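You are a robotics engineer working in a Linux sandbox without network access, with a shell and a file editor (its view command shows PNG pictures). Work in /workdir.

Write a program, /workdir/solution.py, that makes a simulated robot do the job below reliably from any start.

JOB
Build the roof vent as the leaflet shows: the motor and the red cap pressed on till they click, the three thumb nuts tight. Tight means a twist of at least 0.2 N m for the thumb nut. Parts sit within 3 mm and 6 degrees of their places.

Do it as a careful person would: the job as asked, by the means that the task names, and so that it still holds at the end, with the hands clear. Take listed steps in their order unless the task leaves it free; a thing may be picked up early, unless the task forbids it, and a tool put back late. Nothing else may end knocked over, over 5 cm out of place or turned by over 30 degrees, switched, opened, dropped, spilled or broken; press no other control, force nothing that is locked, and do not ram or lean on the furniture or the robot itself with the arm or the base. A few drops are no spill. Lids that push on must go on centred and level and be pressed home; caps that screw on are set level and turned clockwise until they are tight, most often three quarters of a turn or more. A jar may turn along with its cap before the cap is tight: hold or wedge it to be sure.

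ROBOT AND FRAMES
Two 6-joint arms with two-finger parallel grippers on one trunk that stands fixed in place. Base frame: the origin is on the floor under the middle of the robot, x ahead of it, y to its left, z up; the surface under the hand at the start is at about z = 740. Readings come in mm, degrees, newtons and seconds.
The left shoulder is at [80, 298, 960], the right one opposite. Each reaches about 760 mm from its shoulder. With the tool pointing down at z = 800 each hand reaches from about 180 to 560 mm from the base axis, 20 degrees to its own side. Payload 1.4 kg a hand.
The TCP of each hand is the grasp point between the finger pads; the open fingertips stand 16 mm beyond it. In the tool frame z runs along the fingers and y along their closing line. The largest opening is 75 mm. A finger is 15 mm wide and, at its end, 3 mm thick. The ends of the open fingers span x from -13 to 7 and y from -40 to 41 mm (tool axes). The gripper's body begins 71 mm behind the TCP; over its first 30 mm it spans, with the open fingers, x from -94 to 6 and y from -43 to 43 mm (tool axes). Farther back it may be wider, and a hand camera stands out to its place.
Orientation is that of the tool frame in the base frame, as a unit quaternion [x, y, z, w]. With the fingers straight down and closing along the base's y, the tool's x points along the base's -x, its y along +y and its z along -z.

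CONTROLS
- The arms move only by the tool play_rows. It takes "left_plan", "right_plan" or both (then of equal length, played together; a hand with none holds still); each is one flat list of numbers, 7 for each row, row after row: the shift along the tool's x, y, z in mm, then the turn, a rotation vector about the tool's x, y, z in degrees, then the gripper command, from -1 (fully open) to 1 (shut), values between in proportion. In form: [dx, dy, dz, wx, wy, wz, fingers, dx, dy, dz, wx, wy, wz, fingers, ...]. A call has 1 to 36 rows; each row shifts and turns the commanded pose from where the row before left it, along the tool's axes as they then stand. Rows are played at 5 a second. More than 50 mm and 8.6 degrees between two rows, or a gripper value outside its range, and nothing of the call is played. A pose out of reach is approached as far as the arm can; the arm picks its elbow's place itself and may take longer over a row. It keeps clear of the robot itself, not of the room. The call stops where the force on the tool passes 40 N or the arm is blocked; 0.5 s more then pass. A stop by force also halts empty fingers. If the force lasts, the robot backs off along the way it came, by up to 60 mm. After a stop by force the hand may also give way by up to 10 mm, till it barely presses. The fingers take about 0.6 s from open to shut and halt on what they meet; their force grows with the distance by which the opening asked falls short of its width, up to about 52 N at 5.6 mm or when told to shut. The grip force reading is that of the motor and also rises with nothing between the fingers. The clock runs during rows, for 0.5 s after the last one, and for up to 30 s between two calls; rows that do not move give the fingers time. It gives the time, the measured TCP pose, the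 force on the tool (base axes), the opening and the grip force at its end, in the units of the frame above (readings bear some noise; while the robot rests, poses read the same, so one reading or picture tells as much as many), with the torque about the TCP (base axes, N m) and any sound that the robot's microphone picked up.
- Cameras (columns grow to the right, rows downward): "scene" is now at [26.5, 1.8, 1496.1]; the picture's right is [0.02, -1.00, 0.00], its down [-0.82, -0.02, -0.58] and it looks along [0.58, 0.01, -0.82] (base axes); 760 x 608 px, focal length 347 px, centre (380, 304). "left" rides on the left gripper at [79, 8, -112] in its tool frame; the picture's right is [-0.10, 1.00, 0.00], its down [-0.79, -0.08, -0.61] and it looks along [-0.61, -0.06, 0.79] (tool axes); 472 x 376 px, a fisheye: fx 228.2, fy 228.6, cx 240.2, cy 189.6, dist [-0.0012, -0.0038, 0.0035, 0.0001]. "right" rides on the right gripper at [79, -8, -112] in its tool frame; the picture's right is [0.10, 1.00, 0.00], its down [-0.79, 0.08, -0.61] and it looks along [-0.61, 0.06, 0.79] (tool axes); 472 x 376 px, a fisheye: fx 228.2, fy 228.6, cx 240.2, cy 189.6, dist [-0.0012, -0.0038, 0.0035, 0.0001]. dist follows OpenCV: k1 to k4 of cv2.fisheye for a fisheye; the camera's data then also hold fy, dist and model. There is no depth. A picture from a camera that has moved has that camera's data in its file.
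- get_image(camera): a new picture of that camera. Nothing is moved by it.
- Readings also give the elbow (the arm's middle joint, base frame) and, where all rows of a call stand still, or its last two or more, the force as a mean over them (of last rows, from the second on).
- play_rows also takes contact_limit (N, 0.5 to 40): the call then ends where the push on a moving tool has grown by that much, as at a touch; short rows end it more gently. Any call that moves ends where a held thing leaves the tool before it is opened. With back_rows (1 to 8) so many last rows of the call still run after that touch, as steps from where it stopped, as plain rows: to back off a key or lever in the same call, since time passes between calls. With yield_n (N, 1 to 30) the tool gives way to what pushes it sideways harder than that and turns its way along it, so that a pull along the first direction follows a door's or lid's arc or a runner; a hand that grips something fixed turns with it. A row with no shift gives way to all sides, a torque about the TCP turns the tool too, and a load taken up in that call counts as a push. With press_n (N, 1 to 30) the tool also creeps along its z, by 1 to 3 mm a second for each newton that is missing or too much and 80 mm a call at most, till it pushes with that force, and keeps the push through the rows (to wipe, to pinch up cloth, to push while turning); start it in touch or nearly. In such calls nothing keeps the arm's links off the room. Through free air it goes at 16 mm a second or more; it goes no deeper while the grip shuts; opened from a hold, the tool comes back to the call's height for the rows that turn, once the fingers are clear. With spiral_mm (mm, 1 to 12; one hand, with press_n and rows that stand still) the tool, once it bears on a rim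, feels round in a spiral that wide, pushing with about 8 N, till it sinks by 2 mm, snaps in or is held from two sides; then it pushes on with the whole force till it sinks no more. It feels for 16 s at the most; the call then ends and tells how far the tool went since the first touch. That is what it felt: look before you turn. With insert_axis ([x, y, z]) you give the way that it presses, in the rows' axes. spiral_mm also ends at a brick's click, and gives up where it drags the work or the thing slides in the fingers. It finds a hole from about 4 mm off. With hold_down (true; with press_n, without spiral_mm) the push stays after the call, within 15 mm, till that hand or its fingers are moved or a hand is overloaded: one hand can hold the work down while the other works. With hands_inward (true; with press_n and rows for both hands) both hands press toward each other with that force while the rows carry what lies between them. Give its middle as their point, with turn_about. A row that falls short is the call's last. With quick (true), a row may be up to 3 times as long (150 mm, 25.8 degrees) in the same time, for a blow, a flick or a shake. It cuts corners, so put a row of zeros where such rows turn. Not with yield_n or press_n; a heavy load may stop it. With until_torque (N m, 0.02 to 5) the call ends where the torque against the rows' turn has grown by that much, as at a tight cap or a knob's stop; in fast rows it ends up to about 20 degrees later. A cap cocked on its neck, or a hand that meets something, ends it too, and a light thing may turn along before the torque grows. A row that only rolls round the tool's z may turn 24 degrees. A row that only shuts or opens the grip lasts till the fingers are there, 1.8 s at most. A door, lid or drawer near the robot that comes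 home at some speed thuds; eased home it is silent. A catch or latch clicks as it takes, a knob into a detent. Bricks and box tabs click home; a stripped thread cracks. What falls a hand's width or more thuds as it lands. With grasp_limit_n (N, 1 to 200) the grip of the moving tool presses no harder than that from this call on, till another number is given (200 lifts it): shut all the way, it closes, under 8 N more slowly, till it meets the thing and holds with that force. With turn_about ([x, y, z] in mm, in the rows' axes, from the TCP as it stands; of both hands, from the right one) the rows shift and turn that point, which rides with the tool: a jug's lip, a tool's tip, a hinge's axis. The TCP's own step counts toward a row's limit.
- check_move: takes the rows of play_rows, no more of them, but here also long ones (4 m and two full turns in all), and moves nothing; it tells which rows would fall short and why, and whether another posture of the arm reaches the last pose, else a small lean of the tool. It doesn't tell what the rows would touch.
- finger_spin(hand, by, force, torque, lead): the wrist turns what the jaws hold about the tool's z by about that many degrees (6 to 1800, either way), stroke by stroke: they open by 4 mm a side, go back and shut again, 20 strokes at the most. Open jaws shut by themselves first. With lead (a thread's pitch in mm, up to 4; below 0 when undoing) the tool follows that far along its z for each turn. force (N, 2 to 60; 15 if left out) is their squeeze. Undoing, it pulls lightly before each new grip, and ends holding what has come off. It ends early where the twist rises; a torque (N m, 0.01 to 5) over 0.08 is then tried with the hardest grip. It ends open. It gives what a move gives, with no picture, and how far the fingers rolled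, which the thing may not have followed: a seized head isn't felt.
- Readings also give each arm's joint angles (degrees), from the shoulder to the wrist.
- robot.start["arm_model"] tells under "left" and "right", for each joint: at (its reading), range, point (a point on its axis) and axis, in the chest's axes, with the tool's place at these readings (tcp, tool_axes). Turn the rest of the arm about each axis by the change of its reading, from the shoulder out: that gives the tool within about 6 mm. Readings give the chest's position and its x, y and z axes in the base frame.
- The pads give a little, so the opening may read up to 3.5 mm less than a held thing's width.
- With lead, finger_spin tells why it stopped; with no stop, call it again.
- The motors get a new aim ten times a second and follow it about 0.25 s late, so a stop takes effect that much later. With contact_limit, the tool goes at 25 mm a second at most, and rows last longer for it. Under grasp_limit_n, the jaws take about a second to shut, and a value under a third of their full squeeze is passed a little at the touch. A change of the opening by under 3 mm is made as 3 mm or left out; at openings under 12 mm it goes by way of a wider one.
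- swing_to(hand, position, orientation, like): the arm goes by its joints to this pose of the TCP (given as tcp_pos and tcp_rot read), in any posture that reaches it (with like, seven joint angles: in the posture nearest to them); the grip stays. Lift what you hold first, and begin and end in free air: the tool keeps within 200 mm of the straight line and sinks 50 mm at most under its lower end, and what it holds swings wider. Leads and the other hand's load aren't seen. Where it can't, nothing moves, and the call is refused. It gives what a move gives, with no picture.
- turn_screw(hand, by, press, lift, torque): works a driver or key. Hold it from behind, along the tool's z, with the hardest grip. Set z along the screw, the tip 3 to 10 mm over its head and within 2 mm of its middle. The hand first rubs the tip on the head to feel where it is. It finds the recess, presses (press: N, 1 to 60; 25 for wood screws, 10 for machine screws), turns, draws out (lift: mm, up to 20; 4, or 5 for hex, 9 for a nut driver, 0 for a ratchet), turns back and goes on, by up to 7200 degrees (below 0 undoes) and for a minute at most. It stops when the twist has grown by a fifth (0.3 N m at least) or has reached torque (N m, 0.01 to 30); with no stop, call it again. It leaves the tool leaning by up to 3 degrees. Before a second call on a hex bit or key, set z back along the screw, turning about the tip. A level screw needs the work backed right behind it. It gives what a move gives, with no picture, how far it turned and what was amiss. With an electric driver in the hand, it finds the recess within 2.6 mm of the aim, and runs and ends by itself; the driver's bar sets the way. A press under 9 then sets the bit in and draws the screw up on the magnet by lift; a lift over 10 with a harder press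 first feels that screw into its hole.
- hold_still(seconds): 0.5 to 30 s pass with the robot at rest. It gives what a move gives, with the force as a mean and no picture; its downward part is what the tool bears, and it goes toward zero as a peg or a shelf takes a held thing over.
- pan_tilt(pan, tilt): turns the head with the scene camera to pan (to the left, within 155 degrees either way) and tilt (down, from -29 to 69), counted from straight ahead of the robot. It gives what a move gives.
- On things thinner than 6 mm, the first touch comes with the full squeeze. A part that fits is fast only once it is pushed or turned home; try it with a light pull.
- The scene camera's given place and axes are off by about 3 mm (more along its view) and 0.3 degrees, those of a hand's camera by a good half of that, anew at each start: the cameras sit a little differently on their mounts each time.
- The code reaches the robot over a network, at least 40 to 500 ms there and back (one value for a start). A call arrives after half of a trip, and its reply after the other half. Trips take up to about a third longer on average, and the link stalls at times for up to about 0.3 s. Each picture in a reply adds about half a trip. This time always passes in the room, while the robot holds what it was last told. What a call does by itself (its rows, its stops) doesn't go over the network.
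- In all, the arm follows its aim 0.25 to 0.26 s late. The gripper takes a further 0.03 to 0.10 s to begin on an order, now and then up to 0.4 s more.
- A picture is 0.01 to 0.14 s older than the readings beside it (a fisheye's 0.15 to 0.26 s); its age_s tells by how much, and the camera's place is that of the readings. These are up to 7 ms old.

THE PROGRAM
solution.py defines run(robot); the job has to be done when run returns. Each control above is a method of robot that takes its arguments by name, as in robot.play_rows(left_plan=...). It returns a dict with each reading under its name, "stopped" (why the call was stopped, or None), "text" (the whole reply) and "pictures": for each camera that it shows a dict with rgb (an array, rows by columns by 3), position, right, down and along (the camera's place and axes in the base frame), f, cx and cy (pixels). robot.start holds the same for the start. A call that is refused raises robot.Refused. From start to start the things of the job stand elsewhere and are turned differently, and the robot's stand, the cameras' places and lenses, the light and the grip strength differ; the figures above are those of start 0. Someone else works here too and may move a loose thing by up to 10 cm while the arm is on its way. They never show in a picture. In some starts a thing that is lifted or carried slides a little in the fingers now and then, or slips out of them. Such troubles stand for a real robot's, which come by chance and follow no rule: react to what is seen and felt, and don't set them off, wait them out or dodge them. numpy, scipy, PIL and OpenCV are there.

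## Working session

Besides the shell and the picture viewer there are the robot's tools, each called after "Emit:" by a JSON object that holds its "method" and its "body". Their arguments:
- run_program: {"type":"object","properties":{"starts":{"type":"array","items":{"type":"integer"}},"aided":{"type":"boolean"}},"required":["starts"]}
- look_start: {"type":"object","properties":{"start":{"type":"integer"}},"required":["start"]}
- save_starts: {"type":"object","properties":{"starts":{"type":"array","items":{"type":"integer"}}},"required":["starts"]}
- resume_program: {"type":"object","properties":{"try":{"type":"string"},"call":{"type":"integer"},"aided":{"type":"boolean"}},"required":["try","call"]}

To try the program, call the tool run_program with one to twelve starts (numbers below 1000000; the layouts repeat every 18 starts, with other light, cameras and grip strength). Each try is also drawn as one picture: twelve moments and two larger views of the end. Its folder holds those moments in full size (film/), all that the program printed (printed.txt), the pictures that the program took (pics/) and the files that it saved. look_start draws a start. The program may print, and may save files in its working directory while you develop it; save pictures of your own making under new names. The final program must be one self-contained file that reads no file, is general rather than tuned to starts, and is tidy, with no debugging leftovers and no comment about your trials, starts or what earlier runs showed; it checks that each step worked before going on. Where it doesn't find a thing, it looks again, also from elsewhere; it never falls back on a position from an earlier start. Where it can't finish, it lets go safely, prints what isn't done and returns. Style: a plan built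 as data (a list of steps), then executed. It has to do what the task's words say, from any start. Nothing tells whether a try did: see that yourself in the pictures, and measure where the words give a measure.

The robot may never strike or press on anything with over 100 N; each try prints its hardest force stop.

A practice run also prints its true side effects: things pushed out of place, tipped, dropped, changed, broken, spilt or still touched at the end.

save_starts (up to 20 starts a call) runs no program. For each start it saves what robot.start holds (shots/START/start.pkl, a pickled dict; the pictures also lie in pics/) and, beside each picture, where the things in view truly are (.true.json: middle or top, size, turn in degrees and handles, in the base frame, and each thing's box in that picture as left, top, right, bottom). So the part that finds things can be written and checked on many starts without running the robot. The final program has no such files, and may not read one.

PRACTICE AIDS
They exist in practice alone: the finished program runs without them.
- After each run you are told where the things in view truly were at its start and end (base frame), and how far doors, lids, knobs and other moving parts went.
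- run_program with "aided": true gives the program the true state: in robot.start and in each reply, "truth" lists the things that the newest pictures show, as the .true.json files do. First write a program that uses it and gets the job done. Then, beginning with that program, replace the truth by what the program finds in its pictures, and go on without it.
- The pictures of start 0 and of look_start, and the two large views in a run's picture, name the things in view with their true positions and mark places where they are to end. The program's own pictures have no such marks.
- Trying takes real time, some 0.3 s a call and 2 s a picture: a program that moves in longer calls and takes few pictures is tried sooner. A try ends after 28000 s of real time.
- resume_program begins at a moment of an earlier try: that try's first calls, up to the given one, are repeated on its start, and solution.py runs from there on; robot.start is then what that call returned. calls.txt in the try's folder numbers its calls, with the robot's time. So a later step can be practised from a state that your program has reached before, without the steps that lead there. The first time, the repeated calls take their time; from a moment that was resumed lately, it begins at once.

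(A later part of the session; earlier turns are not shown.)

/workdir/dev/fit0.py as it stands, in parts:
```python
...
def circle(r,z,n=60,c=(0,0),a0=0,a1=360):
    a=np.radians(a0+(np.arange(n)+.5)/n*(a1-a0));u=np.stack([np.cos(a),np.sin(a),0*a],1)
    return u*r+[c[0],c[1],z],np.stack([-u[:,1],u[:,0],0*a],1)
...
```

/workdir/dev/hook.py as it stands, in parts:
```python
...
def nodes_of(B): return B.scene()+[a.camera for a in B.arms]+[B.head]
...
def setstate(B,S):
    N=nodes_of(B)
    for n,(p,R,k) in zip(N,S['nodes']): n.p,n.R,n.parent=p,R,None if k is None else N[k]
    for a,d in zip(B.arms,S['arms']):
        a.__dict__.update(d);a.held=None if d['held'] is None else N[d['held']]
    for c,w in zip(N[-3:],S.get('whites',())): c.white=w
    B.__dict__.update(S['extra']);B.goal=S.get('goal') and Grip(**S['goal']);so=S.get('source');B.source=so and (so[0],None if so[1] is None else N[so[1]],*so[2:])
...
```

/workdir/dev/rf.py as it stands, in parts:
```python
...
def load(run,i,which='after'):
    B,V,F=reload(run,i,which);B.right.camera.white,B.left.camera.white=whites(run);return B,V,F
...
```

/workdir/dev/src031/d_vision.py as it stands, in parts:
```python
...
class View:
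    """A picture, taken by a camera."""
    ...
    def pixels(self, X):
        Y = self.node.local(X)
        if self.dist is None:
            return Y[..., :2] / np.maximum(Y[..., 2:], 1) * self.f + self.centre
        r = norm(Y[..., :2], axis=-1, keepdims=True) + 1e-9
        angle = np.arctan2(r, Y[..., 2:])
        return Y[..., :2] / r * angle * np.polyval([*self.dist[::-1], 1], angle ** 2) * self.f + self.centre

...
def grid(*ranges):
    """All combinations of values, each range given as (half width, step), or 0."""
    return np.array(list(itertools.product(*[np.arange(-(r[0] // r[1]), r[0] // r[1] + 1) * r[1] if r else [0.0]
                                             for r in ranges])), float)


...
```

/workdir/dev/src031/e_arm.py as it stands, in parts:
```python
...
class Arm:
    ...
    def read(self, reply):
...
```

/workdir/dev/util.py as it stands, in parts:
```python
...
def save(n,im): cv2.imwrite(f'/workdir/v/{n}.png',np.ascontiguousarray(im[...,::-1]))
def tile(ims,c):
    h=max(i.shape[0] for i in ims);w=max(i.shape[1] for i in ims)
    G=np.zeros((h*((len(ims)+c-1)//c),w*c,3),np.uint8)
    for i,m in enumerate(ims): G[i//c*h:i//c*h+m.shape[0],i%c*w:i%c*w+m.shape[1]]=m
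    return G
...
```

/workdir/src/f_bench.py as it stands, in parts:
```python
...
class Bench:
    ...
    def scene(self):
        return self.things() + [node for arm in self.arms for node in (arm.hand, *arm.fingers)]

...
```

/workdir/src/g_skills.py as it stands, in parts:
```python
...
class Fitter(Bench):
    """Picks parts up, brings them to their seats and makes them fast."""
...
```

```bash
cd /workdir; cat dev/hook.py dev/mk.sh dev/full.py dev/drop.py dev/probe3.py dev/gl.py dev/rf.py dev/lg.sh dev/sh.py dev/sub.py; ls runs | tail -40
```

```text
import pickle,time,os,traceback
np.set_printoptions(precision=2,suppress=True,linewidth=170)
_dbg=open('debug.txt','w');_S={'n':0,'m':0,'t':0,'B':None}
def dbg(*a): print(f"[{_S['n']}]",*a,file=_dbg,flush=True)
class Spy:
    def __init__(s,r): s.r=r;s.start=r.start;s.Refused=r.Refused;s.log=[];changes(r.start.get('truth') or [])
    def __getattr__(s,name):
        def f(**k):
            try: r=getattr(s.r,name)(**k)
            except s.Refused as e: dbg('REFUSED',name,e);raise
            _S['n']+=1;_S['last']=r if 'left_tcp_pos' in r else _S.get('last');changes(r.get('truth') or []);_S['truth']=r.get('truth') or _S.get('truth');_S['t']=r.get('t',_S['t']);s.last=r
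            s.log.append((_S['n'],name,k,{a:b for a,b in r.items() if a not in('pictures','text')}))
            ex=[l for l in r['text'].split('\n') if 'reach' in l or not l.startswith(('t:','left','right','chest','head','stops so'))] if name!='get_image' else []
            if (r['stopped'] or ex) and 'torque grew' not in str(r['stopped']): dbg('!!',name,r['stopped'],[e for e in ex if e!=r['stopped']])
            return r
        return f
def nodes_of(B): return B.scene()+[a.camera for a in B.arms]+[B.head]
def state(B):
    N=nodes_of(B);ix=lambda n:None if n is None else N.index(n)
    return dict(n=_S['n'],nodes=[(n.p,n.R,ix(n.parent)) for n in N],arms=[{k:(ix(v) if k=='held' else v) for k,v in a.__dict__.items() if k not in('robot','pair','chain','hand','fingers','camera')} for a in B.arms],
      extra={k:v for k,v in B.__dict__.items() if isinstance(v,(int,float,str,np.ndarray,set))},whites=[c.white for c in N[-3:]],goal=B.goal and B.goal.__dict__,source=B.source and (B.source[0],ix(B.source[1]),*B.source[2:]))
def setstate(B,S):
    N=nodes_of(B)
    for n,(p,R,k) in zip(N,S['nodes']): n.p,n.R,n.parent=p,R,None if k is None else N[k]
    for a,d in zip(B.arms,S['arms']):
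        a.__dict__.update(d);a.held=None if d['held'] is None else N[d['held']]
    for c,w in zip(N[-3:],S.get('whites',())): c.white=w
    B.__dict__.update(S['extra']);B.goal=S.get('goal') and Grip(**S['goal']);so=S.get('source');B.source=so and (so[0],None if so[1] is None else N[so[1]],*so[2:])
def snap(B,name,**more):
    pickle.dump({**state(B),'more':more},open(f'snap_{name}.pkl','wb'));dbg('SNAP',name,'t',_S['t'])
def restore(cls,robot,run,name):
    S=pickle.load(open(f'/workdir/runs/{run}/snap_{name}.pkl','rb'))
    real=robot.start;robot.start=pickle.load(open('/workdir/shots/0/start.pkl','rb'));B=cls(robot);robot.start=real
    setstate(B,S);_S['n']=S['n'];_S['B']=B;return B,S['more']
def nm(B,n): return next((k for k,v in B.parts.items() if v is n),n.kind.name if n.kind else '?')
def wrap_(cls,name):
    def d(f):
        o=getattr(cls,name);setattr(cls,name,lambda s,*a,**k:f(o,s,*a,**k))
    return d
@wrap_(Bench,'measure')
def _(o,B,views,free,*a,**k):
    b4=[(x.hand.p.copy(),x.hand.R) for x in B.arms];f4={n:(n.p.copy(),n.R) for n in (free or {})};st=state(B)
    f=o(B,views,free,*a,**k);_S['m']+=1
    dbg(f"M{_S['m']}",*[f"{x.name[0]}{(x.hand.p-p).round(1)}{rotvec(x.hand.R@R.T).round(1)}" for x,(p,R) in zip(B.arms,b4) if any(v.node is x.camera for v in views)],
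        *[f"{nm(B,n)}{(n.p-p).round(1)}{rotvec(n.R@R.T).round(1)} {f.share.get(n,0):.2f}/{f.count.get(n,0)}" for n,(p,R) in f4.items()],f'vent {f.share[B.vent]:.2f}/{f.count[B.vent]}',f'g{len(a[0])}' if a else '')
    cv2.imwrite(f"m{_S['m']:03d}.jpg",np.hstack([overlay(v,B.things(),B.scene())[200:,110:830] for v in views])[...,::-1],[1,88])
    N=nodes_of(B);pickle.dump(dict(before=st,after=state(B),views=[(N.index(v.node),v.image.clip(0,255).astype(np.uint8),v.f,v.centre,v.dist) for v in views],free={N.index(n):s for n,s in (free or {}).items()}),open(f"m{_S['m']:03d}.pkl",'wb'))
    return f
def F(A): return np.round(_S['last'].get(A.name+'_contact_force',[0])).astype(int)
@wrap_(Arm,'move')
def _(o,A,w,*a,**k):
    q0=A.q;r=o(A,w,*a,**k);dbg('  move',A.name[0],'to',A.pose(w[-1])[0].round(0),'err',(A.hand.p-A.pose(w[-1])[0]).round(1),'eq',(A.q-w[-1]).round(1),'F',F(A),'gap',A.gap);return r
@wrap_(Arm,'pulse')
def _(o,A,c,*a,**k):
    q0=A.q;r=o(A,c,*a,**k);dbg('  pulse',c.round(2),(A.q-q0).round(2));return r
@wrap_(Arm,'trim')
def _(o,A,p,R,at=None,*a,**k):
    l=A.hand.local(A.hand.p if at is None else at);n=_S['n'];r=o(A,p,R,at,*a,**k)
    if _S['n']>n: dbg('  trim',r,_S['n']-n,(A.hand.world(l)-p-R@l).round(1),rotvec(A.hand.R@R.T).round(1))
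    return r
@wrap_(Arm,'jaws')
def _(o,A,*a,**k):
    r=o(A,*a,**k);dbg('jaws',a,'gap',A.gap,'grip',_S['last'][A.name+'_grip_force'],'F',F(A));return r
@wrap_(Arm,'play')
def _(o,A,*a,**k):
    r=o(A,*a,**k)
    if 'until_torque' in k: L=_S['last'];dbg('STROKE',r and r[:20],'gap',A.gap,'grip',L[A.name+'_grip_force'],'T',L[A.name+'_torque'][2],'F',F(A),'z',round(A.hand.p[2]-740,1),'nut',round(_S['B'].parts[_S['step'].part].p[2],1),tru(_S['B'],_S['step']),'t',_S['t'])
    return r
for nme in ('dip','wiggle','push'):
    @wrap_(Arm,nme)
    def _(o,A,*a,nme=nme,**k):
        r=o(A,*a,**k);show(_S['B'],A,nme+str(np.round(a,1)));return r
for nme in ('align','lower','slide','thread','present'):
    @wrap_(Fitter,nme)
    def _(o,B,A,*a,nme=nme,**k):
        r=o(B,A,*a,**k);show(B,A,nme);return r
@wrap_(Fitter,'sight')
def _(o,B,A,**k):
    m=A.held;g=m.p.copy(),m.R;r=o(B,A,**k)
    if norm(m.p-g[0])>3.5: dbg('SLID',(m.p-g[0]).round(1),rotvec(m.R@g[1].T).round(1))
    show(B,A,'sight');return r
@wrap_(Fitter,'inspect')
def _(o,B,st):
    r=o(B,st);dbg('INSPECT',st.part,r,np.round(B.offset(st),1),'seat',st.seat,tru(B,st));return r
for nme in ('choose_grips','choose_stroke'):
    @wrap_(Fitter,nme)
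    def _(o,B,A,*a,nme=nme,**k):
        r=o(B,A,*a,**k);dbg(nme[7:],A.name[0],round(r[0]),[(round(g.az),g.lean,g.side) for g in r[1:] if g]);return r
@wrap_(Bench,'find_holes')
def _(o,B,v,m):
    y=heading(m.pose()[1][:,0]);r=o(B,v,m);dbg('  holes',r,round(wrap(heading(m.pose()[1][:,0])-y),1));return r
@wrap_(Bench,'locate')
def _(o,B,v,t,c):
    _S['B']=B;s=o(B,v,t,c);dbg('SURVEY',f'{nm(B,t)} {t.p.round()} {round(heading(t.R[:,0]))} {s:.2f}');return s
@wrap_(Fitter,'carry_out')
def _(o,B,st):
    _S['B']=B;_S['step']=st;dbg('STEP',st.part);snap(B,st.part.replace(' ',''));return o(B,st)
@wrap_(Fitter,'recover')
def _(o,B,st,*a):
    dbg('RECOVER',st.part,repr(a[0]),[f.name for f in traceback.extract_tb(a[0].__traceback__) if f.name not in('_','<lambda>')]);snap(B,f"rec{_S['n']}",trouble=(type(a[0]).__name__,str(a[0])),step=st.part);return o(B,st,*a)
def guarded(f):
    def run(robot):
        R=Spy(robot);t=time.time()
        try: f(R)
        except Exception: dbg(traceback.format_exc());print(traceback.format_exc()[-400:])
        dbg('END robot t',_S['t'],'real',round(time.time()-t),'cpu',round(time.process_time()));pickle.dump(R.log,open('calls.pkl','wb'))
    return run
def tru(B,st):
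    name=st.part.split()[0];c=B.parts[st.part].pose()[0]
    T=sorted([t for t in _S.get('truth') or [] if name in t['name']],key=lambda t:norm(t['centre'][:2]-c[:2]))
    return 'TRUE '+' '.join(f"{np.array(t['centre'])-[0,0,740]} y{t['yaw']:.0f} t{t['tilt']} f{t['foot_top_z'][0]-740:.0f}" for t in T[:1])
def show(B,A,t):
    m=A.held
    if m is not None: dbg(t,'foot',(B.vent.local(m.pose()[0])-_S['step'].axis).round(1),'ax',m.pose()[1][:2,2],'F',F(A),'gap',A.gap,tru(B,_S['step']) if t=='sight' else '')
_seen={}
def changes(T):
    for name in {t['name'] for t in T}:
        for t in [t for t in T if t['name']==name]:
            old=_seen.setdefault(name,[]);c=np.array(t['centre'])
            if not any(norm(c-o)<4 for o in old):
                old.append(c);B=_S['B']
                if B and not any(a.held is not None and norm(a.hand.p-c)<90 for a in B.arms) and not (abs(c[:2]-B.vent.p[:2]).max()<95): dbg('SEEN',name,c,'yaw',t['yaw'],'tilt',t['tilt'])
#!/bin/bash
cd /workdir; cat src/*.py dev/draw.py dev/hook.py $1 > solution.py; python -c "exec(open('/workdir/solution.py').read())" && rm -f debug.txt
run=guarded(run)
def run(robot):
    B=Fitter(robot);B.prepare();P={s.part:s for s in build_plan()};rng=np.random.default_rng(int(abs(robot.start['left_tcp_pos'][0])*10))
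    names=[f'sleeve {rng.integers(3)}',f'nut {rng.integers(3)}','cap','motor'];rng.shuffle(names)
    for name in names+[['wheel','screen','dome'][rng.integers(3)]]:
        st=_S['step']=P[name];B.tried=[];part=B.parts[name];dbg('STEP',name)
        try: A=B.fetch(st)
        except Trouble as e:
            dbg('FAIL',e);continue
        p,R=B.bringing(A,B.place(st,max(st.mouth+18,72)),wrap(B.goal.az-facing(A.hand.R)));route=B.route(A,p,R);B.park(B.other(A))
        C=A.chase(A.course(route,40));k=int(rng.integers(3,9));A.held=None;old=[t['centre'] for t in _S['truth']]
        A.play(C[:k+1],[0]*(k-1)+[part.kind.width+8]*2,touch=True);A.play([A.q]*8,touch=True);A.read(robot.hold_still(seconds=.5))
        part.attach(None);at=part.pose()[0];B.brought=False
        snap(B,f"drop{_S['n']}",trouble=('Lost','slipped'),step=name);part.p=np.array([0,0,0.])
        N=nodes_of(B);out=[];T=[]
        for j,v in enumerate(B.lookouts()):
            out.append((N.index(v.node),v.image.clip(0,255).astype(np.uint8),v.f,v.centre,v.dist,state(B)));T+=_S['truth']
            if j==2: break
        pickle.dump(dict(views=out,truth=T,name=name,at=at),open(f"d_{name.split()[0]}.pkl",'wb'))
        T=[t for t in T if name.split()[0] in t['name']];others=[o.world([0,0,o.kind.height/2]) for o in B.parts.values() if o.kind is part.kind and o is not part]
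        t=max(T,key=lambda t:min([norm(o-t['centre']) for o in others]+[999])) if T else None
        dbg('DROP',name,'row',k,'from',at.round(),'to',t and (t['centre'],t['yaw'],t['tilt']),'board',t and B.board.local(np.array(t['centre'])).round())
        if t: part.p,part.R=np.array(t['centre'])-[0,0,part.kind.height/2],EYE3
run=guarded(run)
def run(robot):
    B,_=restore(Fitter,robot,'031_start149','nut0');st=build_plan()[8];_S['step']=st
    def pull(A,tag,*forces):
        for f in forces:
            z=A.hand.p.copy();q=A.q
            strain=A.strain(q,f*UP)+A.lead(q,-np.eye(6)[1])
            A.play([q+k*strain for k in (.3,.6,1,1,1)],touch=True)
            d=A.hand.p-z;fo=F(A);robot.get_image(camera=A.name)
            dbg('PULL',tag,f,'rise',d.round(1),'F',fo,'strain',strain.round(1),tru(B,st))
            if d[2]>5: return True
    A=B.fetch(st);B.present(A,st)
    B.align(A,B.place(st,st.mouth+3)-3*A.drift()+4.5*flat(facing(A.hand.R)));A.dip(B.height(st)-st.mouth+3);A.push(3);B.sight(A,touching=True)
    pull(A,'off',3,6)
    B.enter(A,st)
    if pull(A,'unturned',3,6): B.enter(A,st)
    B.thread(A,st);pull(A,'turned',3,6,9)
    B.sight(A,touching=True)
run=guarded(run)
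exec(open('/workdir/dev/rf.py').read())
B=Fitter(Stub);ims=[]
for f in sorted(glob.glob('/workdir/runs/033_*/d_*.pkl'),key=lambda f:f.split('/')[-1]):
    D=pickle.load(open(f,'rb'));name=D['name'];part=B.parts[name]
    if not part.kind.tumbles or name.split()[0] not in sys.argv[1]: continue
    out=[]
    for k,im,ff,c,d,S in D['views']:
        setstate(B,S);N=nodes_of(B);v=View(dict(rgb=im,f=1,cx=0,cy=0),N[k]);v.f,v.centre,v.dist=ff,c,d
        T=[t for t in D['truth'] if name.split()[0] in t['name']];others=[o.world(o.kind.middle) for o in B.parts.values() if o.kind is part.kind and o is not part]
        t=max(T,key=lambda t:min([norm(o-t['centre']) for o in others]+[999]))
        A=box((-70,70),(-70,70),(TABLE,))+D['at']*[1,1,0];B.decoys=[];s=B.glimpse(v,part,A);e=part.world(part.kind.middle)-t['centre']
        B.decoys=[t['centre']+x for x in grid((20,20),(20,20),0)];s2=B.glimpse(v,part,WHOLE_TABLE if len(out)!=1 else A);out.append(f'{s:.2f} {e.round().astype(int).tolist()} ({s2:.2f})')
    print(f.split('/')[-2][9:],name,t['tilt'],*out)
exec(open('/workdir/dev/lib.py').read())
h=open('/workdir/dev/hook.py').read();exec(h[h.index('def nodes_of'):h.index('def snap')]);_S={'n':0}
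class Stub:
    start=pickle.load(open('/workdir/shots/0/start.pkl','rb'))
def reload(run,i,which='before'):
    D=pickle.load(open(f'/workdir/runs/{run}/m{i:03d}.pkl','rb'));B=Fitter(Stub);setstate(B,D[which]);N=nodes_of(B);V=[]
    for k,im,f,c,d in D['views']:
        v=View(dict(rgb=im,f=1,cx=0,cy=0),N[k]);v.f,v.centre,v.dist=f,c,d;V.append(v)
    return B,V,{N[k]:s for k,s in D['free'].items()}
def crop(v,B,X,w=50,k=6,bodies=None):
    im=overlay(v,bodies or B.things(),B.scene(),k);u=(np.array(v.image.shape[1::-1])-1-v.pixels(X)) if v.dist is not None else v.pixels(X);u=(u.clip(0,np.array(v.image.shape[1::-1])-1)*k).astype(int);W=w*k
    return np.pad(im,((W,W),(W,W),(0,0)))[u[1]:u[1]+2*W,u[0]:u[0]+2*W]
import re,functools,os
@functools.cache
def whites(run):
    out=[]
    for i in (1,4):
        B,V,F=reload(run,i,'after');V[0].balance(B.vent.world(ring(88,FLANGE)));out.append(V[0].node.white)
    return out
def load(run,i,which='after'):
    B,V,F=reload(run,i,which);B.right.camera.white,B.left.camera.white=whites(run);return B,V,F
def cases(pattern='024_start1*'):
    """(run,i,stage,part,clean): clean until the step's first SLID or RECOVER"""
    for run in sorted(glob.glob('/workdir/runs/'+pattern)):
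        run=run.split('/')[-1];L=open(f'/workdir/runs/{run}/debug.txt').read().split('\n');part=None;k=0
        for j,l in enumerate(L):
            if ' STEP ' in l: part=l.split('STEP ')[1];clean=True;k=0
            if 'RECOVER' in l or 'SLID' in L[min(j+1,len(L)-1)]: clean=False
            m=re.search(r'\] M(\d+) ',l)
            if m and part:
                nxt=' '.join(L[j+1:j+3]);stage='sight' if 'sight' in L[j+1] or 'SLID' in L[j+1] else 'inspect' if 'INSPECT' in L[j+1] else f'pick{k}';k+=1
                yield run,int(m[1]),stage,part,clean and not (run.endswith('104') and int(m[1])>34)
def hitmap(f,B,m,size=320,w=None):
    ims=[]
    for mt,miss in zip(f.matches,f.misses()):
        v,body,X=mt[:3]
        if body is not m: continue
        uv=v.pixels(body.world(X));c=(uv.min(0)+uv.max(0))/2;h=w or np.ptp(uv,axis=0).max()/2+8;k=size/2/h
        im=cv2.warpAffine(v.image.clip(0,255).astype(np.uint8),np.array([[k,0,size/2-k*c[0]],[0,k,size/2-k*c[1]]]),(size,size),flags=cv2.INTER_CUBIC)
        for u,t,ms,s in zip(uv,mt[3],miss,mt[5]):
            P=lambda u:tuple(np.round(((u-c)*k+size/2)*16).astype(int))
            cv2.circle(im,P(u),30,(0,80,255) if s==0 else (0,255,0) if abs(ms)<.8 else (255,0,0),-1,cv2.LINE_AA,4)
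            if s>0 and abs(ms)>.8: cv2.line(im,P(u),P(t),(255,0,0),1,cv2.LINE_AA,4)
        ims.append(cv2.putText(np.ascontiguousarray(im[::-1,::-1]),f'{f.share[m]:.2f}',(4,18),0,.6,(255,255,0),2))
    return ims
#!/bin/bash
r=${1:-$(ls /workdir/runs | tail -1)}; grep -vE "${2:-^\[[0-9]+\]   }" /workdir/runs/$r/debug.txt | sed -E "s/; the commanded pose is now the measured one//g; s/ +/ /g; s/\[ /[/g; s/ \]/]/g; s/\. / /g; s/\.\]/]/g"
import sys,cv2,numpy as np
sys.path.insert(0,'/workdir/dev');from util import *
run=sys.argv[1];k=float(sys.argv[2]);ims=[]
for i in sys.argv[3:]:
    im=cv2.imread(f'/workdir/runs/{run}/m{int(i):03d}.jpg')[...,::-1]
    for j in range(0,im.shape[1],720): ims.append(cv2.putText(up(im[:,j:j+720],k),i,(5,25),0,.8,(255,255,0),2))
save('a',tile(ims,int(1950//(720*k))))
def sub(path,pairs):
    s=open(path).read()
    for a,b in pairs:
        assert s.count(a)==1,(path,a,s.count(a))
        s=s.replace(a,b)
    open(path,'w').write(s)
def cut(path,a,b,new):
    s=open(path).read();assert s.count(a)==1,(a,s.count(a));i=s.index(a);j=s.index(b,i+1) if b else len(s)
    open(path,'w').write(s[:i]+new+s[j:])
028_start132
028_start133
028_start134
028_start135
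029_start127
029_start135
029_start136
029_start137
029_start138
029_start139
029_start140
029_start141
029_start142
029_start143
029_start150
029_start153
030_start139
031_start144
031_start146
031_start147
031_start148
031_start149
031_start151
031_start152
031_start156
031_start157
031_start160
031_start161
031_start168
032_start149
033_start170
033_start171
033_start172
033_start173
033_start174
033_start175
033_start176
033_start177
033_start178
033_start179
```

```bash
cd /workdir; export OMP_NUM_THREADS=1 OPENBLAS_NUM_THREADS=1; cat dev/lib.py dev/util.py dev/draw.py | head -80; cat > dev/mv.py <<'E'
exec(open('/workdir/dev/rf.py').read())
B=Fitter(Stub);ims=[]
for f in sorted(glob.glob('/workdir/runs/033_*/d_motor.pkl')):
    D=pickle.load(open(f,'rb'));name=D['name'];part=B.parts[name]
    k,im,ff,c,d,S=D['views'][0]
    setstate(B,S);N=nodes_of(B);v=View(dict(rgb=im,f=1,cx=0,cy=0),N[k]);v.f,v.centre,v.dist=ff,c,d
    t=[t for t in D['truth'] if 'motor' in t['name']][0];u=v.pixels(np.array(t['centre'])).astype(int)
    ims.append(cv2.putText(cv2.resize(np.pad(im,((40,40),(40,40),(0,0)))[u[1]:u[1]+80,u[0]:u[0]+80],None,fx=4,fy=4,interpolation=cv2.INTER_CUBIC),f"{f.split('/')[-2][9:]} {t['tilt']}",(4,18),0,.6,(255,255,0),2))
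save('a',tile(ims,5))
E
python dev/mv.py
```

```text
import sys,glob,time;sys.path.insert(0,'/workdir/dev')
from util import *
for f in sorted(glob.glob('/workdir/src/*.py')): exec(compile(open(f).read(),f,'exec'))
np.set_printoptions(precision=2,suppress=True,linewidth=170)
exec(open('/workdir/dev/draw.py').read())
import pickle,cv2,numpy as np,glob,sys
def load(run): return pickle.load(open(f'/workdir/runs/{run}/log.pkl','rb'))
def pics(log,cam=None):
    out=[];last=log[0][2]
    for n,k,r in log[1:]:
        if r is None: continue
        if 'left_tcp_pos' in r: last=r
        if n=='get_image' and (cam is None or k['camera']==cam):
            p=dict(r['pictures'][k['camera']]);p['cam']=k['camera'];p['read']=last;p['truth']=r.get('truth');out.append(p)
    return out
def save(n,im): cv2.imwrite(f'/workdir/v/{n}.png',np.ascontiguousarray(im[...,::-1]))
def tile(ims,c):
    h=max(i.shape[0] for i in ims);w=max(i.shape[1] for i in ims)
    G=np.zeros((h*((len(ims)+c-1)//c),w*c,3),np.uint8)
    for i,m in enumerate(ims): G[i//c*h:i//c*h+m.shape[0],i%c*w:i%c*w+m.shape[1]]=m
    return G
def up(im,f): return cv2.resize(np.ascontiguousarray(im),None,fx=f,fy=f,interpolation=cv2.INTER_CUBIC)
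def plot(series,title='',w=280,h=230,lines=False):
    im=np.full((h,w,3),255,np.uint8);cols=[(220,0,0),(0,0,220),(0,150,0),(230,140,0),(150,0,150),(0,150,150),(0,0,0)]
    S=[(np.asarray(x,float),np.asarray(y,float)) for x,y in series if len(x)]
    x0,x1=min(x.min() for x,y in S),max(x.max() for x,y in S)+1e-9;y0,y1=min(y.min() for x,y in S),max(y.max() for x,y in S)+1e-9
    f=lambda x,y:(int(8+(x-x0)/(x1-x0)*(w-16)),int(h-18-(y-y0)/(y1-y0)*(h-36)))
    cv2.line(im,f(x0,0),f(x1,0),(190,190,190));cv2.line(im,f(0,y0),f(0,y1),(190,190,190))
    for (x,y),c in zip(S,cols*3):
        P=[f(a,b) for a,b in zip(x,y)]
        for p in P: cv2.circle(im,p,2,c,-1)
        if lines: cv2.polylines(im,[np.array(P)],False,c)
    cv2.putText(im,f'{title} y[{y0:.2f},{y1:.2f}]',(4,12),0,.42,(0,0,0));cv2.putText(im,f'x[{x0:.2f},{x1:.2f}]',(4,h-4),0,.42,(0,0,0));cv2.rectangle(im,(0,0),(w-1,h-1),(0,0,0))
    return im
def overlay(view,bodies,scene,k=2):
    im=cv2.resize(np.clip(view.image,0,255).astype(np.uint8),None,fx=k,fy=k,interpolation=cv2.INTER_CUBIC)
    for b in bodies:
        sm=view.samples(b,scene,4)
        for u in view.pixels(b.world(b.shape.points(sm)[0])): cv2.circle(im,tuple(np.round(((u+.5)*k-.5)*16).astype(int)),12,(0,255,0),-1,cv2.LINE_AA,4)
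    return np.ascontiguousarray(im[::-1,::-1]) if view.dist is not None else im
```

View /workdir/v/a.png

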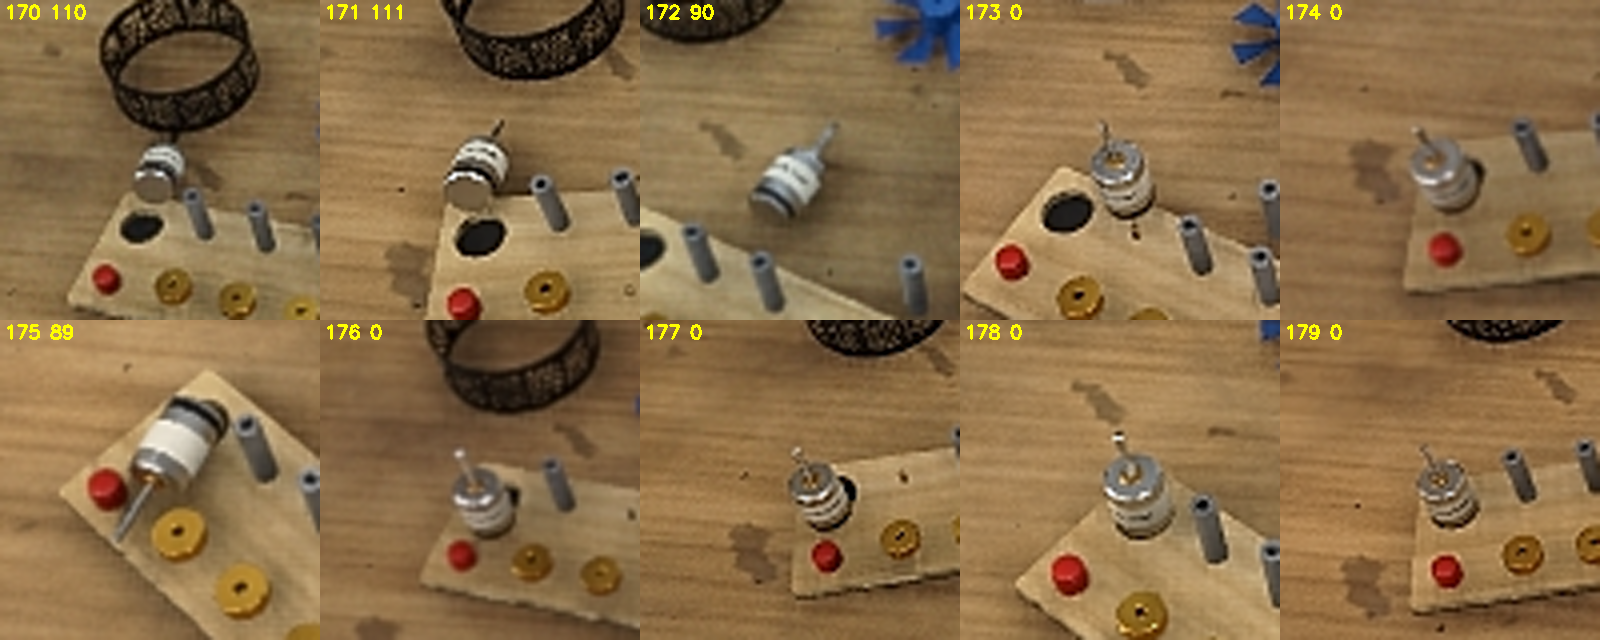

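```bash
cd /workdir; export OMP_NUM_THREADS=1 OPENBLAS_NUM_THREADS=1; cat dev/dry.py; ls shots | tr '\n' ' '; cat > dev/lay.py <<'E'
exec(open('/workdir/dev/rf.py').read())
import json
for s in range(18):
    T=json.load(open(glob.glob(f'/workdir/shots/{s}/pics/*scene.true.json')[0]));T=T if isinstance(T,list) else T.get('things',T)
    print(s,*[f"{t['name'][:9]}({t['centre'][0]:.0f},{t['centre'][1]:.0f})" for t in T if 'sleeve' not in t['name'] and 'nut' not in t['name'] and 'cap' not in t['name']])
B=Fitter(Stub);D=pickle.load(open('/workdir/runs/033_start172/d_motor.pkl','rb'));k,im,ff,c,d,S=D['views'][0]
setstate(B,S);N=nodes_of(B);v=View(dict(rgb=im,f=1,cx=0,cy=0),N[k]);v.f,v.centre,v.dist=ff,c,d
im=im.copy()
for X in grid((150,50),(600,100),0)+[400,0,740]:
    u=v.pixels(X).astype(int);cv2.circle(im,tuple(u),2,(0,255,0) if X[0]!=400 else (255,0,0),-1)
save('a',up(im,1.3))
E
python dev/lay.py
```

```text
exec(open('/workdir/dev/lib.py').read())
import json,collections,os
class Fake:
    class Refused(Exception): pass
    def __init__(s,k):
        s.start=pickle.load(open(f'/workdir/shots/{k}/start.pkl','rb'));s.r={a:b for a,b in s.start.items() if a!='pictures'};s.rows=0;s.calls=0;s.worst={}
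    def play_rows(s,**k):
        A=next(a for a in B.arms if a.name+'_plan' in k);rows=np.reshape(k[A.name+'_plan'],(-1,7));s.rows+=len(rows);s.calls+=1
        p,R=np.array(s.r[A.name+'_tcp_pos']),Rotation.from_quat(s.r[A.name+'_tcp_rot']).as_matrix()
        who=[]
        for r in rows:
            p=p+R@r[:3];R=R@rot(r[3:6]);gap=37.5*(1-r[6])
        q=A.chain.ik(p,R)
        if q is None: print('NO IK',cur.part,who);q=A.q
        if 'wiggle' in who or 'pulse' in who or 'chase' in who or 'until_torque' in k: pass
        w=B.parts[cur.part].kind.width if cur else 0
        s.r.update({A.name+'_tcp_pos':p,A.name+'_tcp_rot':Rotation.from_matrix(R).as_quat(),A.name+'_joint angles':np.insert(q,2,0),A.name+'_finger_gap':max(gap,w),'stopped':None,'text':'','heard':'snap'})
        if 'until_torque' in k:
            n=B.parts[cur.part];n.p=n.p-2*UP*(n.p[2]>111)
            if n.p[2]<=111: s.r['stopped']='torque'
        return s.r
    def swing_to(s,**k): return s.r
import inspect
class FF: share=count=collections.defaultdict(lambda:1)
Bench.measure=lambda *a,**k:FF;Arm.picture=lambda s:None;Bench.spot=lambda *a:None;Fitter.sight=lambda *a,**k:FF
Arm.trim=lambda s,p,R,*a,**k:s.play([s.solve(p,R)])
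Arm.wiggle=lambda s,*a:s.play([s.solve(s.hand.p-(1 if s.held.kind is NUT else 5)*UP,s.hand.R)])
def insp(s,step): m=s.parts[step.part];m.p=np.array([*step.axis[:2],step.seat+6*(m.kind is NUT)]);return True
Fitter.inspect=insp;Fitter.thread=lambda s,a,st:a.play([a.solve(*s.choose_stroke(a,st)[2].pose(NUT,a.held.pose()[0]))]);oc=Arm.chase;Arm.chase=lambda s,qs,press=0:list(qs)
om=Arm.move
def mv(A,w,step=40,opening=None,touch=False):
    who=[];f=sys._getframe(1)
    while f: who.append(f.f_code.co_name);f=f.f_back
    key=(cur.part if cur else 'cal',[w for w in who if w not in('go','travel','lift')][0]);W=robot.worst
    for q in A.course(w,12):
        p,R=A.pose(q);c=B.clearance(p,R,opening or A.gap,[B.parts[cur.part]] if cur else []);d=B.apart((p,R),B.other(A).hand.pose())
        if c<2.5: W[key]=round(float(min(c,W.get(key,99))),1)
        if q[2]<38: W[key+('elbow',)]=round(min(q[2],W.get(key+('elbow',),99)))
        if d<55: W[key+('hand',)]=round(min(d,W.get(key+('hand',),99)))
    om(A,w,step,opening,touch)
Arm.move=mv
for K in (MOTOR,DOME): K.weight=0
og=Fitter.choose_grips
def cg(s,a,st): r=og(s,a,st);G[st.part]=a.name[0]+'%d/%d>%d(%d)'%(r[1].lean,r[1].az,r[2].az,r[0]) if r[1] else '-';return r
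Fitter.choose_grips=cg
os_=Fitter.choose_stroke
def cs(s,a,st): r=os_(s,a,st);G['s'+st.part]=a.name[0]+'%d[%d,%d](%d)'%(r[1].lean,r[1].az,r[2].az,r[0]) if r[1] else '-';return r
Fitter.choose_stroke=cs
for k in map(int,sys.argv[1:]):
    robot=Fake(k);B=Fitter(robot);cur=None;G={};t=time.time()
    T={}
    for a,s in zip(B.arms,os.environ.get('SH','0,0').split(',')): a.terms[21]=float(s);a.terms[3]=float(s)/4.2;a.read(robot.r)
    for c in ('scene','left','right'):
        T|={t['name']:t for t in json.load(open(f'/workdir/shots/{k}/pics/000_{c}.true.json'))['things']}
    B.vent.p=np.array([580,97 if k==13 else 0,740.])
    for n,m in (('parts board',B.board),('fan wheel',B.parts['wheel']),('fly screen',B.parts['screen']),('vent dome',B.parts['dome'])):
        if n not in T: print('no truth',n);m.p=np.array([450,250,740.]);m.R=rot_z(-85);continue
        m.p=np.r_[T[n]['centre'][:2],740];m.R=rot_z(T[n]['yaw']+(90 if n=='vent dome' else 0))
    for a in B.arms: B.park(a)
    for a in B.arms[::-1]:
        for az,lean,back,height in ((-30, 35, 70, 190), (-60, 50, 110, 165), (-5, 45, 60, 165)): B.travel(a,B.vent.p-back*flat(az*a.side)+height*UP,leaning(az*a.side,lean))
        if a is B.right: B.park(a)
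    for cur in build_plan():
        B.tried=[]
        try:
            B.install(cur)
            if cur.fastening=='thread': B.screw_down(cur)
        except Trouble as e:
            import traceback;print('  FAIL',k,cur.part,e,[f.name for f in traceback.extract_tb(e.__traceback__)])
            for a in B.arms: a.held=None
            m=B.parts[cur.part];m.parent=B.vent;m.R=EYE3;insp(B,cur)
    B.withdraw()
    print(k,'rows',robot.rows,*[' '.join(a)+f'={b};' for a,b in robot.worst.items()],*[f'{a[:2]}{a[-1]}:{b}' for a,b in G.items()] if len(sys.argv)<5 else '',flush=True)
0 1 10 11 12 13 14 15 16 17 2 3 4 5 6 7 8 9 0 fan wheel(627,190) fly scree(667,397) vent dome(559,-236) fan motor(467,344) parts boa(456,264)
1 fan wheel(665,218) fly scree(686,395) vent dome(583,-308) fan motor(524,316)
2 fan wheel(639,223) fly scree(631,372) vent dome(504,-244) fan motor(507,356) parts boa(480,280)
3 fan wheel(667,208) fly scree(611,362) vent dome(561,-284) fan motor(489,312) parts boa(466,235)
4 fan wheel(561,177) fly scree(577,393) vent dome(548,-307) fan motor(438,343) parts boa(413,266)
5 fan wheel(701,193) fly scree(713,383) vent dome(513,-255) fan motor(409,308) parts boa(426,229)
6 fan wheel(659,207) fly scree(685,367) vent dome(514,-282) fan motor(536,332)
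7 fan wheel(621,217) fly scree(705,368) vent dome(506,-245) fan motor(463,306) parts boa(408,247)
8 fan wheel(668,184) fly scree(702,356) vent dome(533,-286) fan motor(540,346)
9 fan wheel(615,182) fly scree(641,380) vent dome(454,-272) fan motor(443,362) parts boa(433,282)
10 fan wheel(728,182) fly scree(751,363) vent dome(588,-280) fan motor(501,341) parts boa(451,278)
11 fan wheel(641,197) fly scree(728,356) vent dome(555,-262) fan motor(475,320) parts boa(425,257)
12 fan wheel(552,223) fly scree(785,354) vent dome(549,-275) fan motor(411,339) parts boa(402,259)
13 fan wheel(620,295) fly scree(707,477) vent dome(538,-199) fan motor(462,315) parts boa(398,265)
14 fan wheel(650,228) fly scree(686,380) vent dome(566,-233) fan motor(538,353) parts boa(504,280)
15 fan wheel(640,209) fly scree(662,379) vent dome(507,-246) fan motor(463,354) parts boa(460,273)
16 fan wheel(678,179) fly scree(740,376) vent dome(516,-309) fan motor(516,264) parts boa(456,210)
17 fan wheel(673,218) fly scree(705,378) vent dome(526,-303) fan motor(477,354) parts boa(472,274)
```

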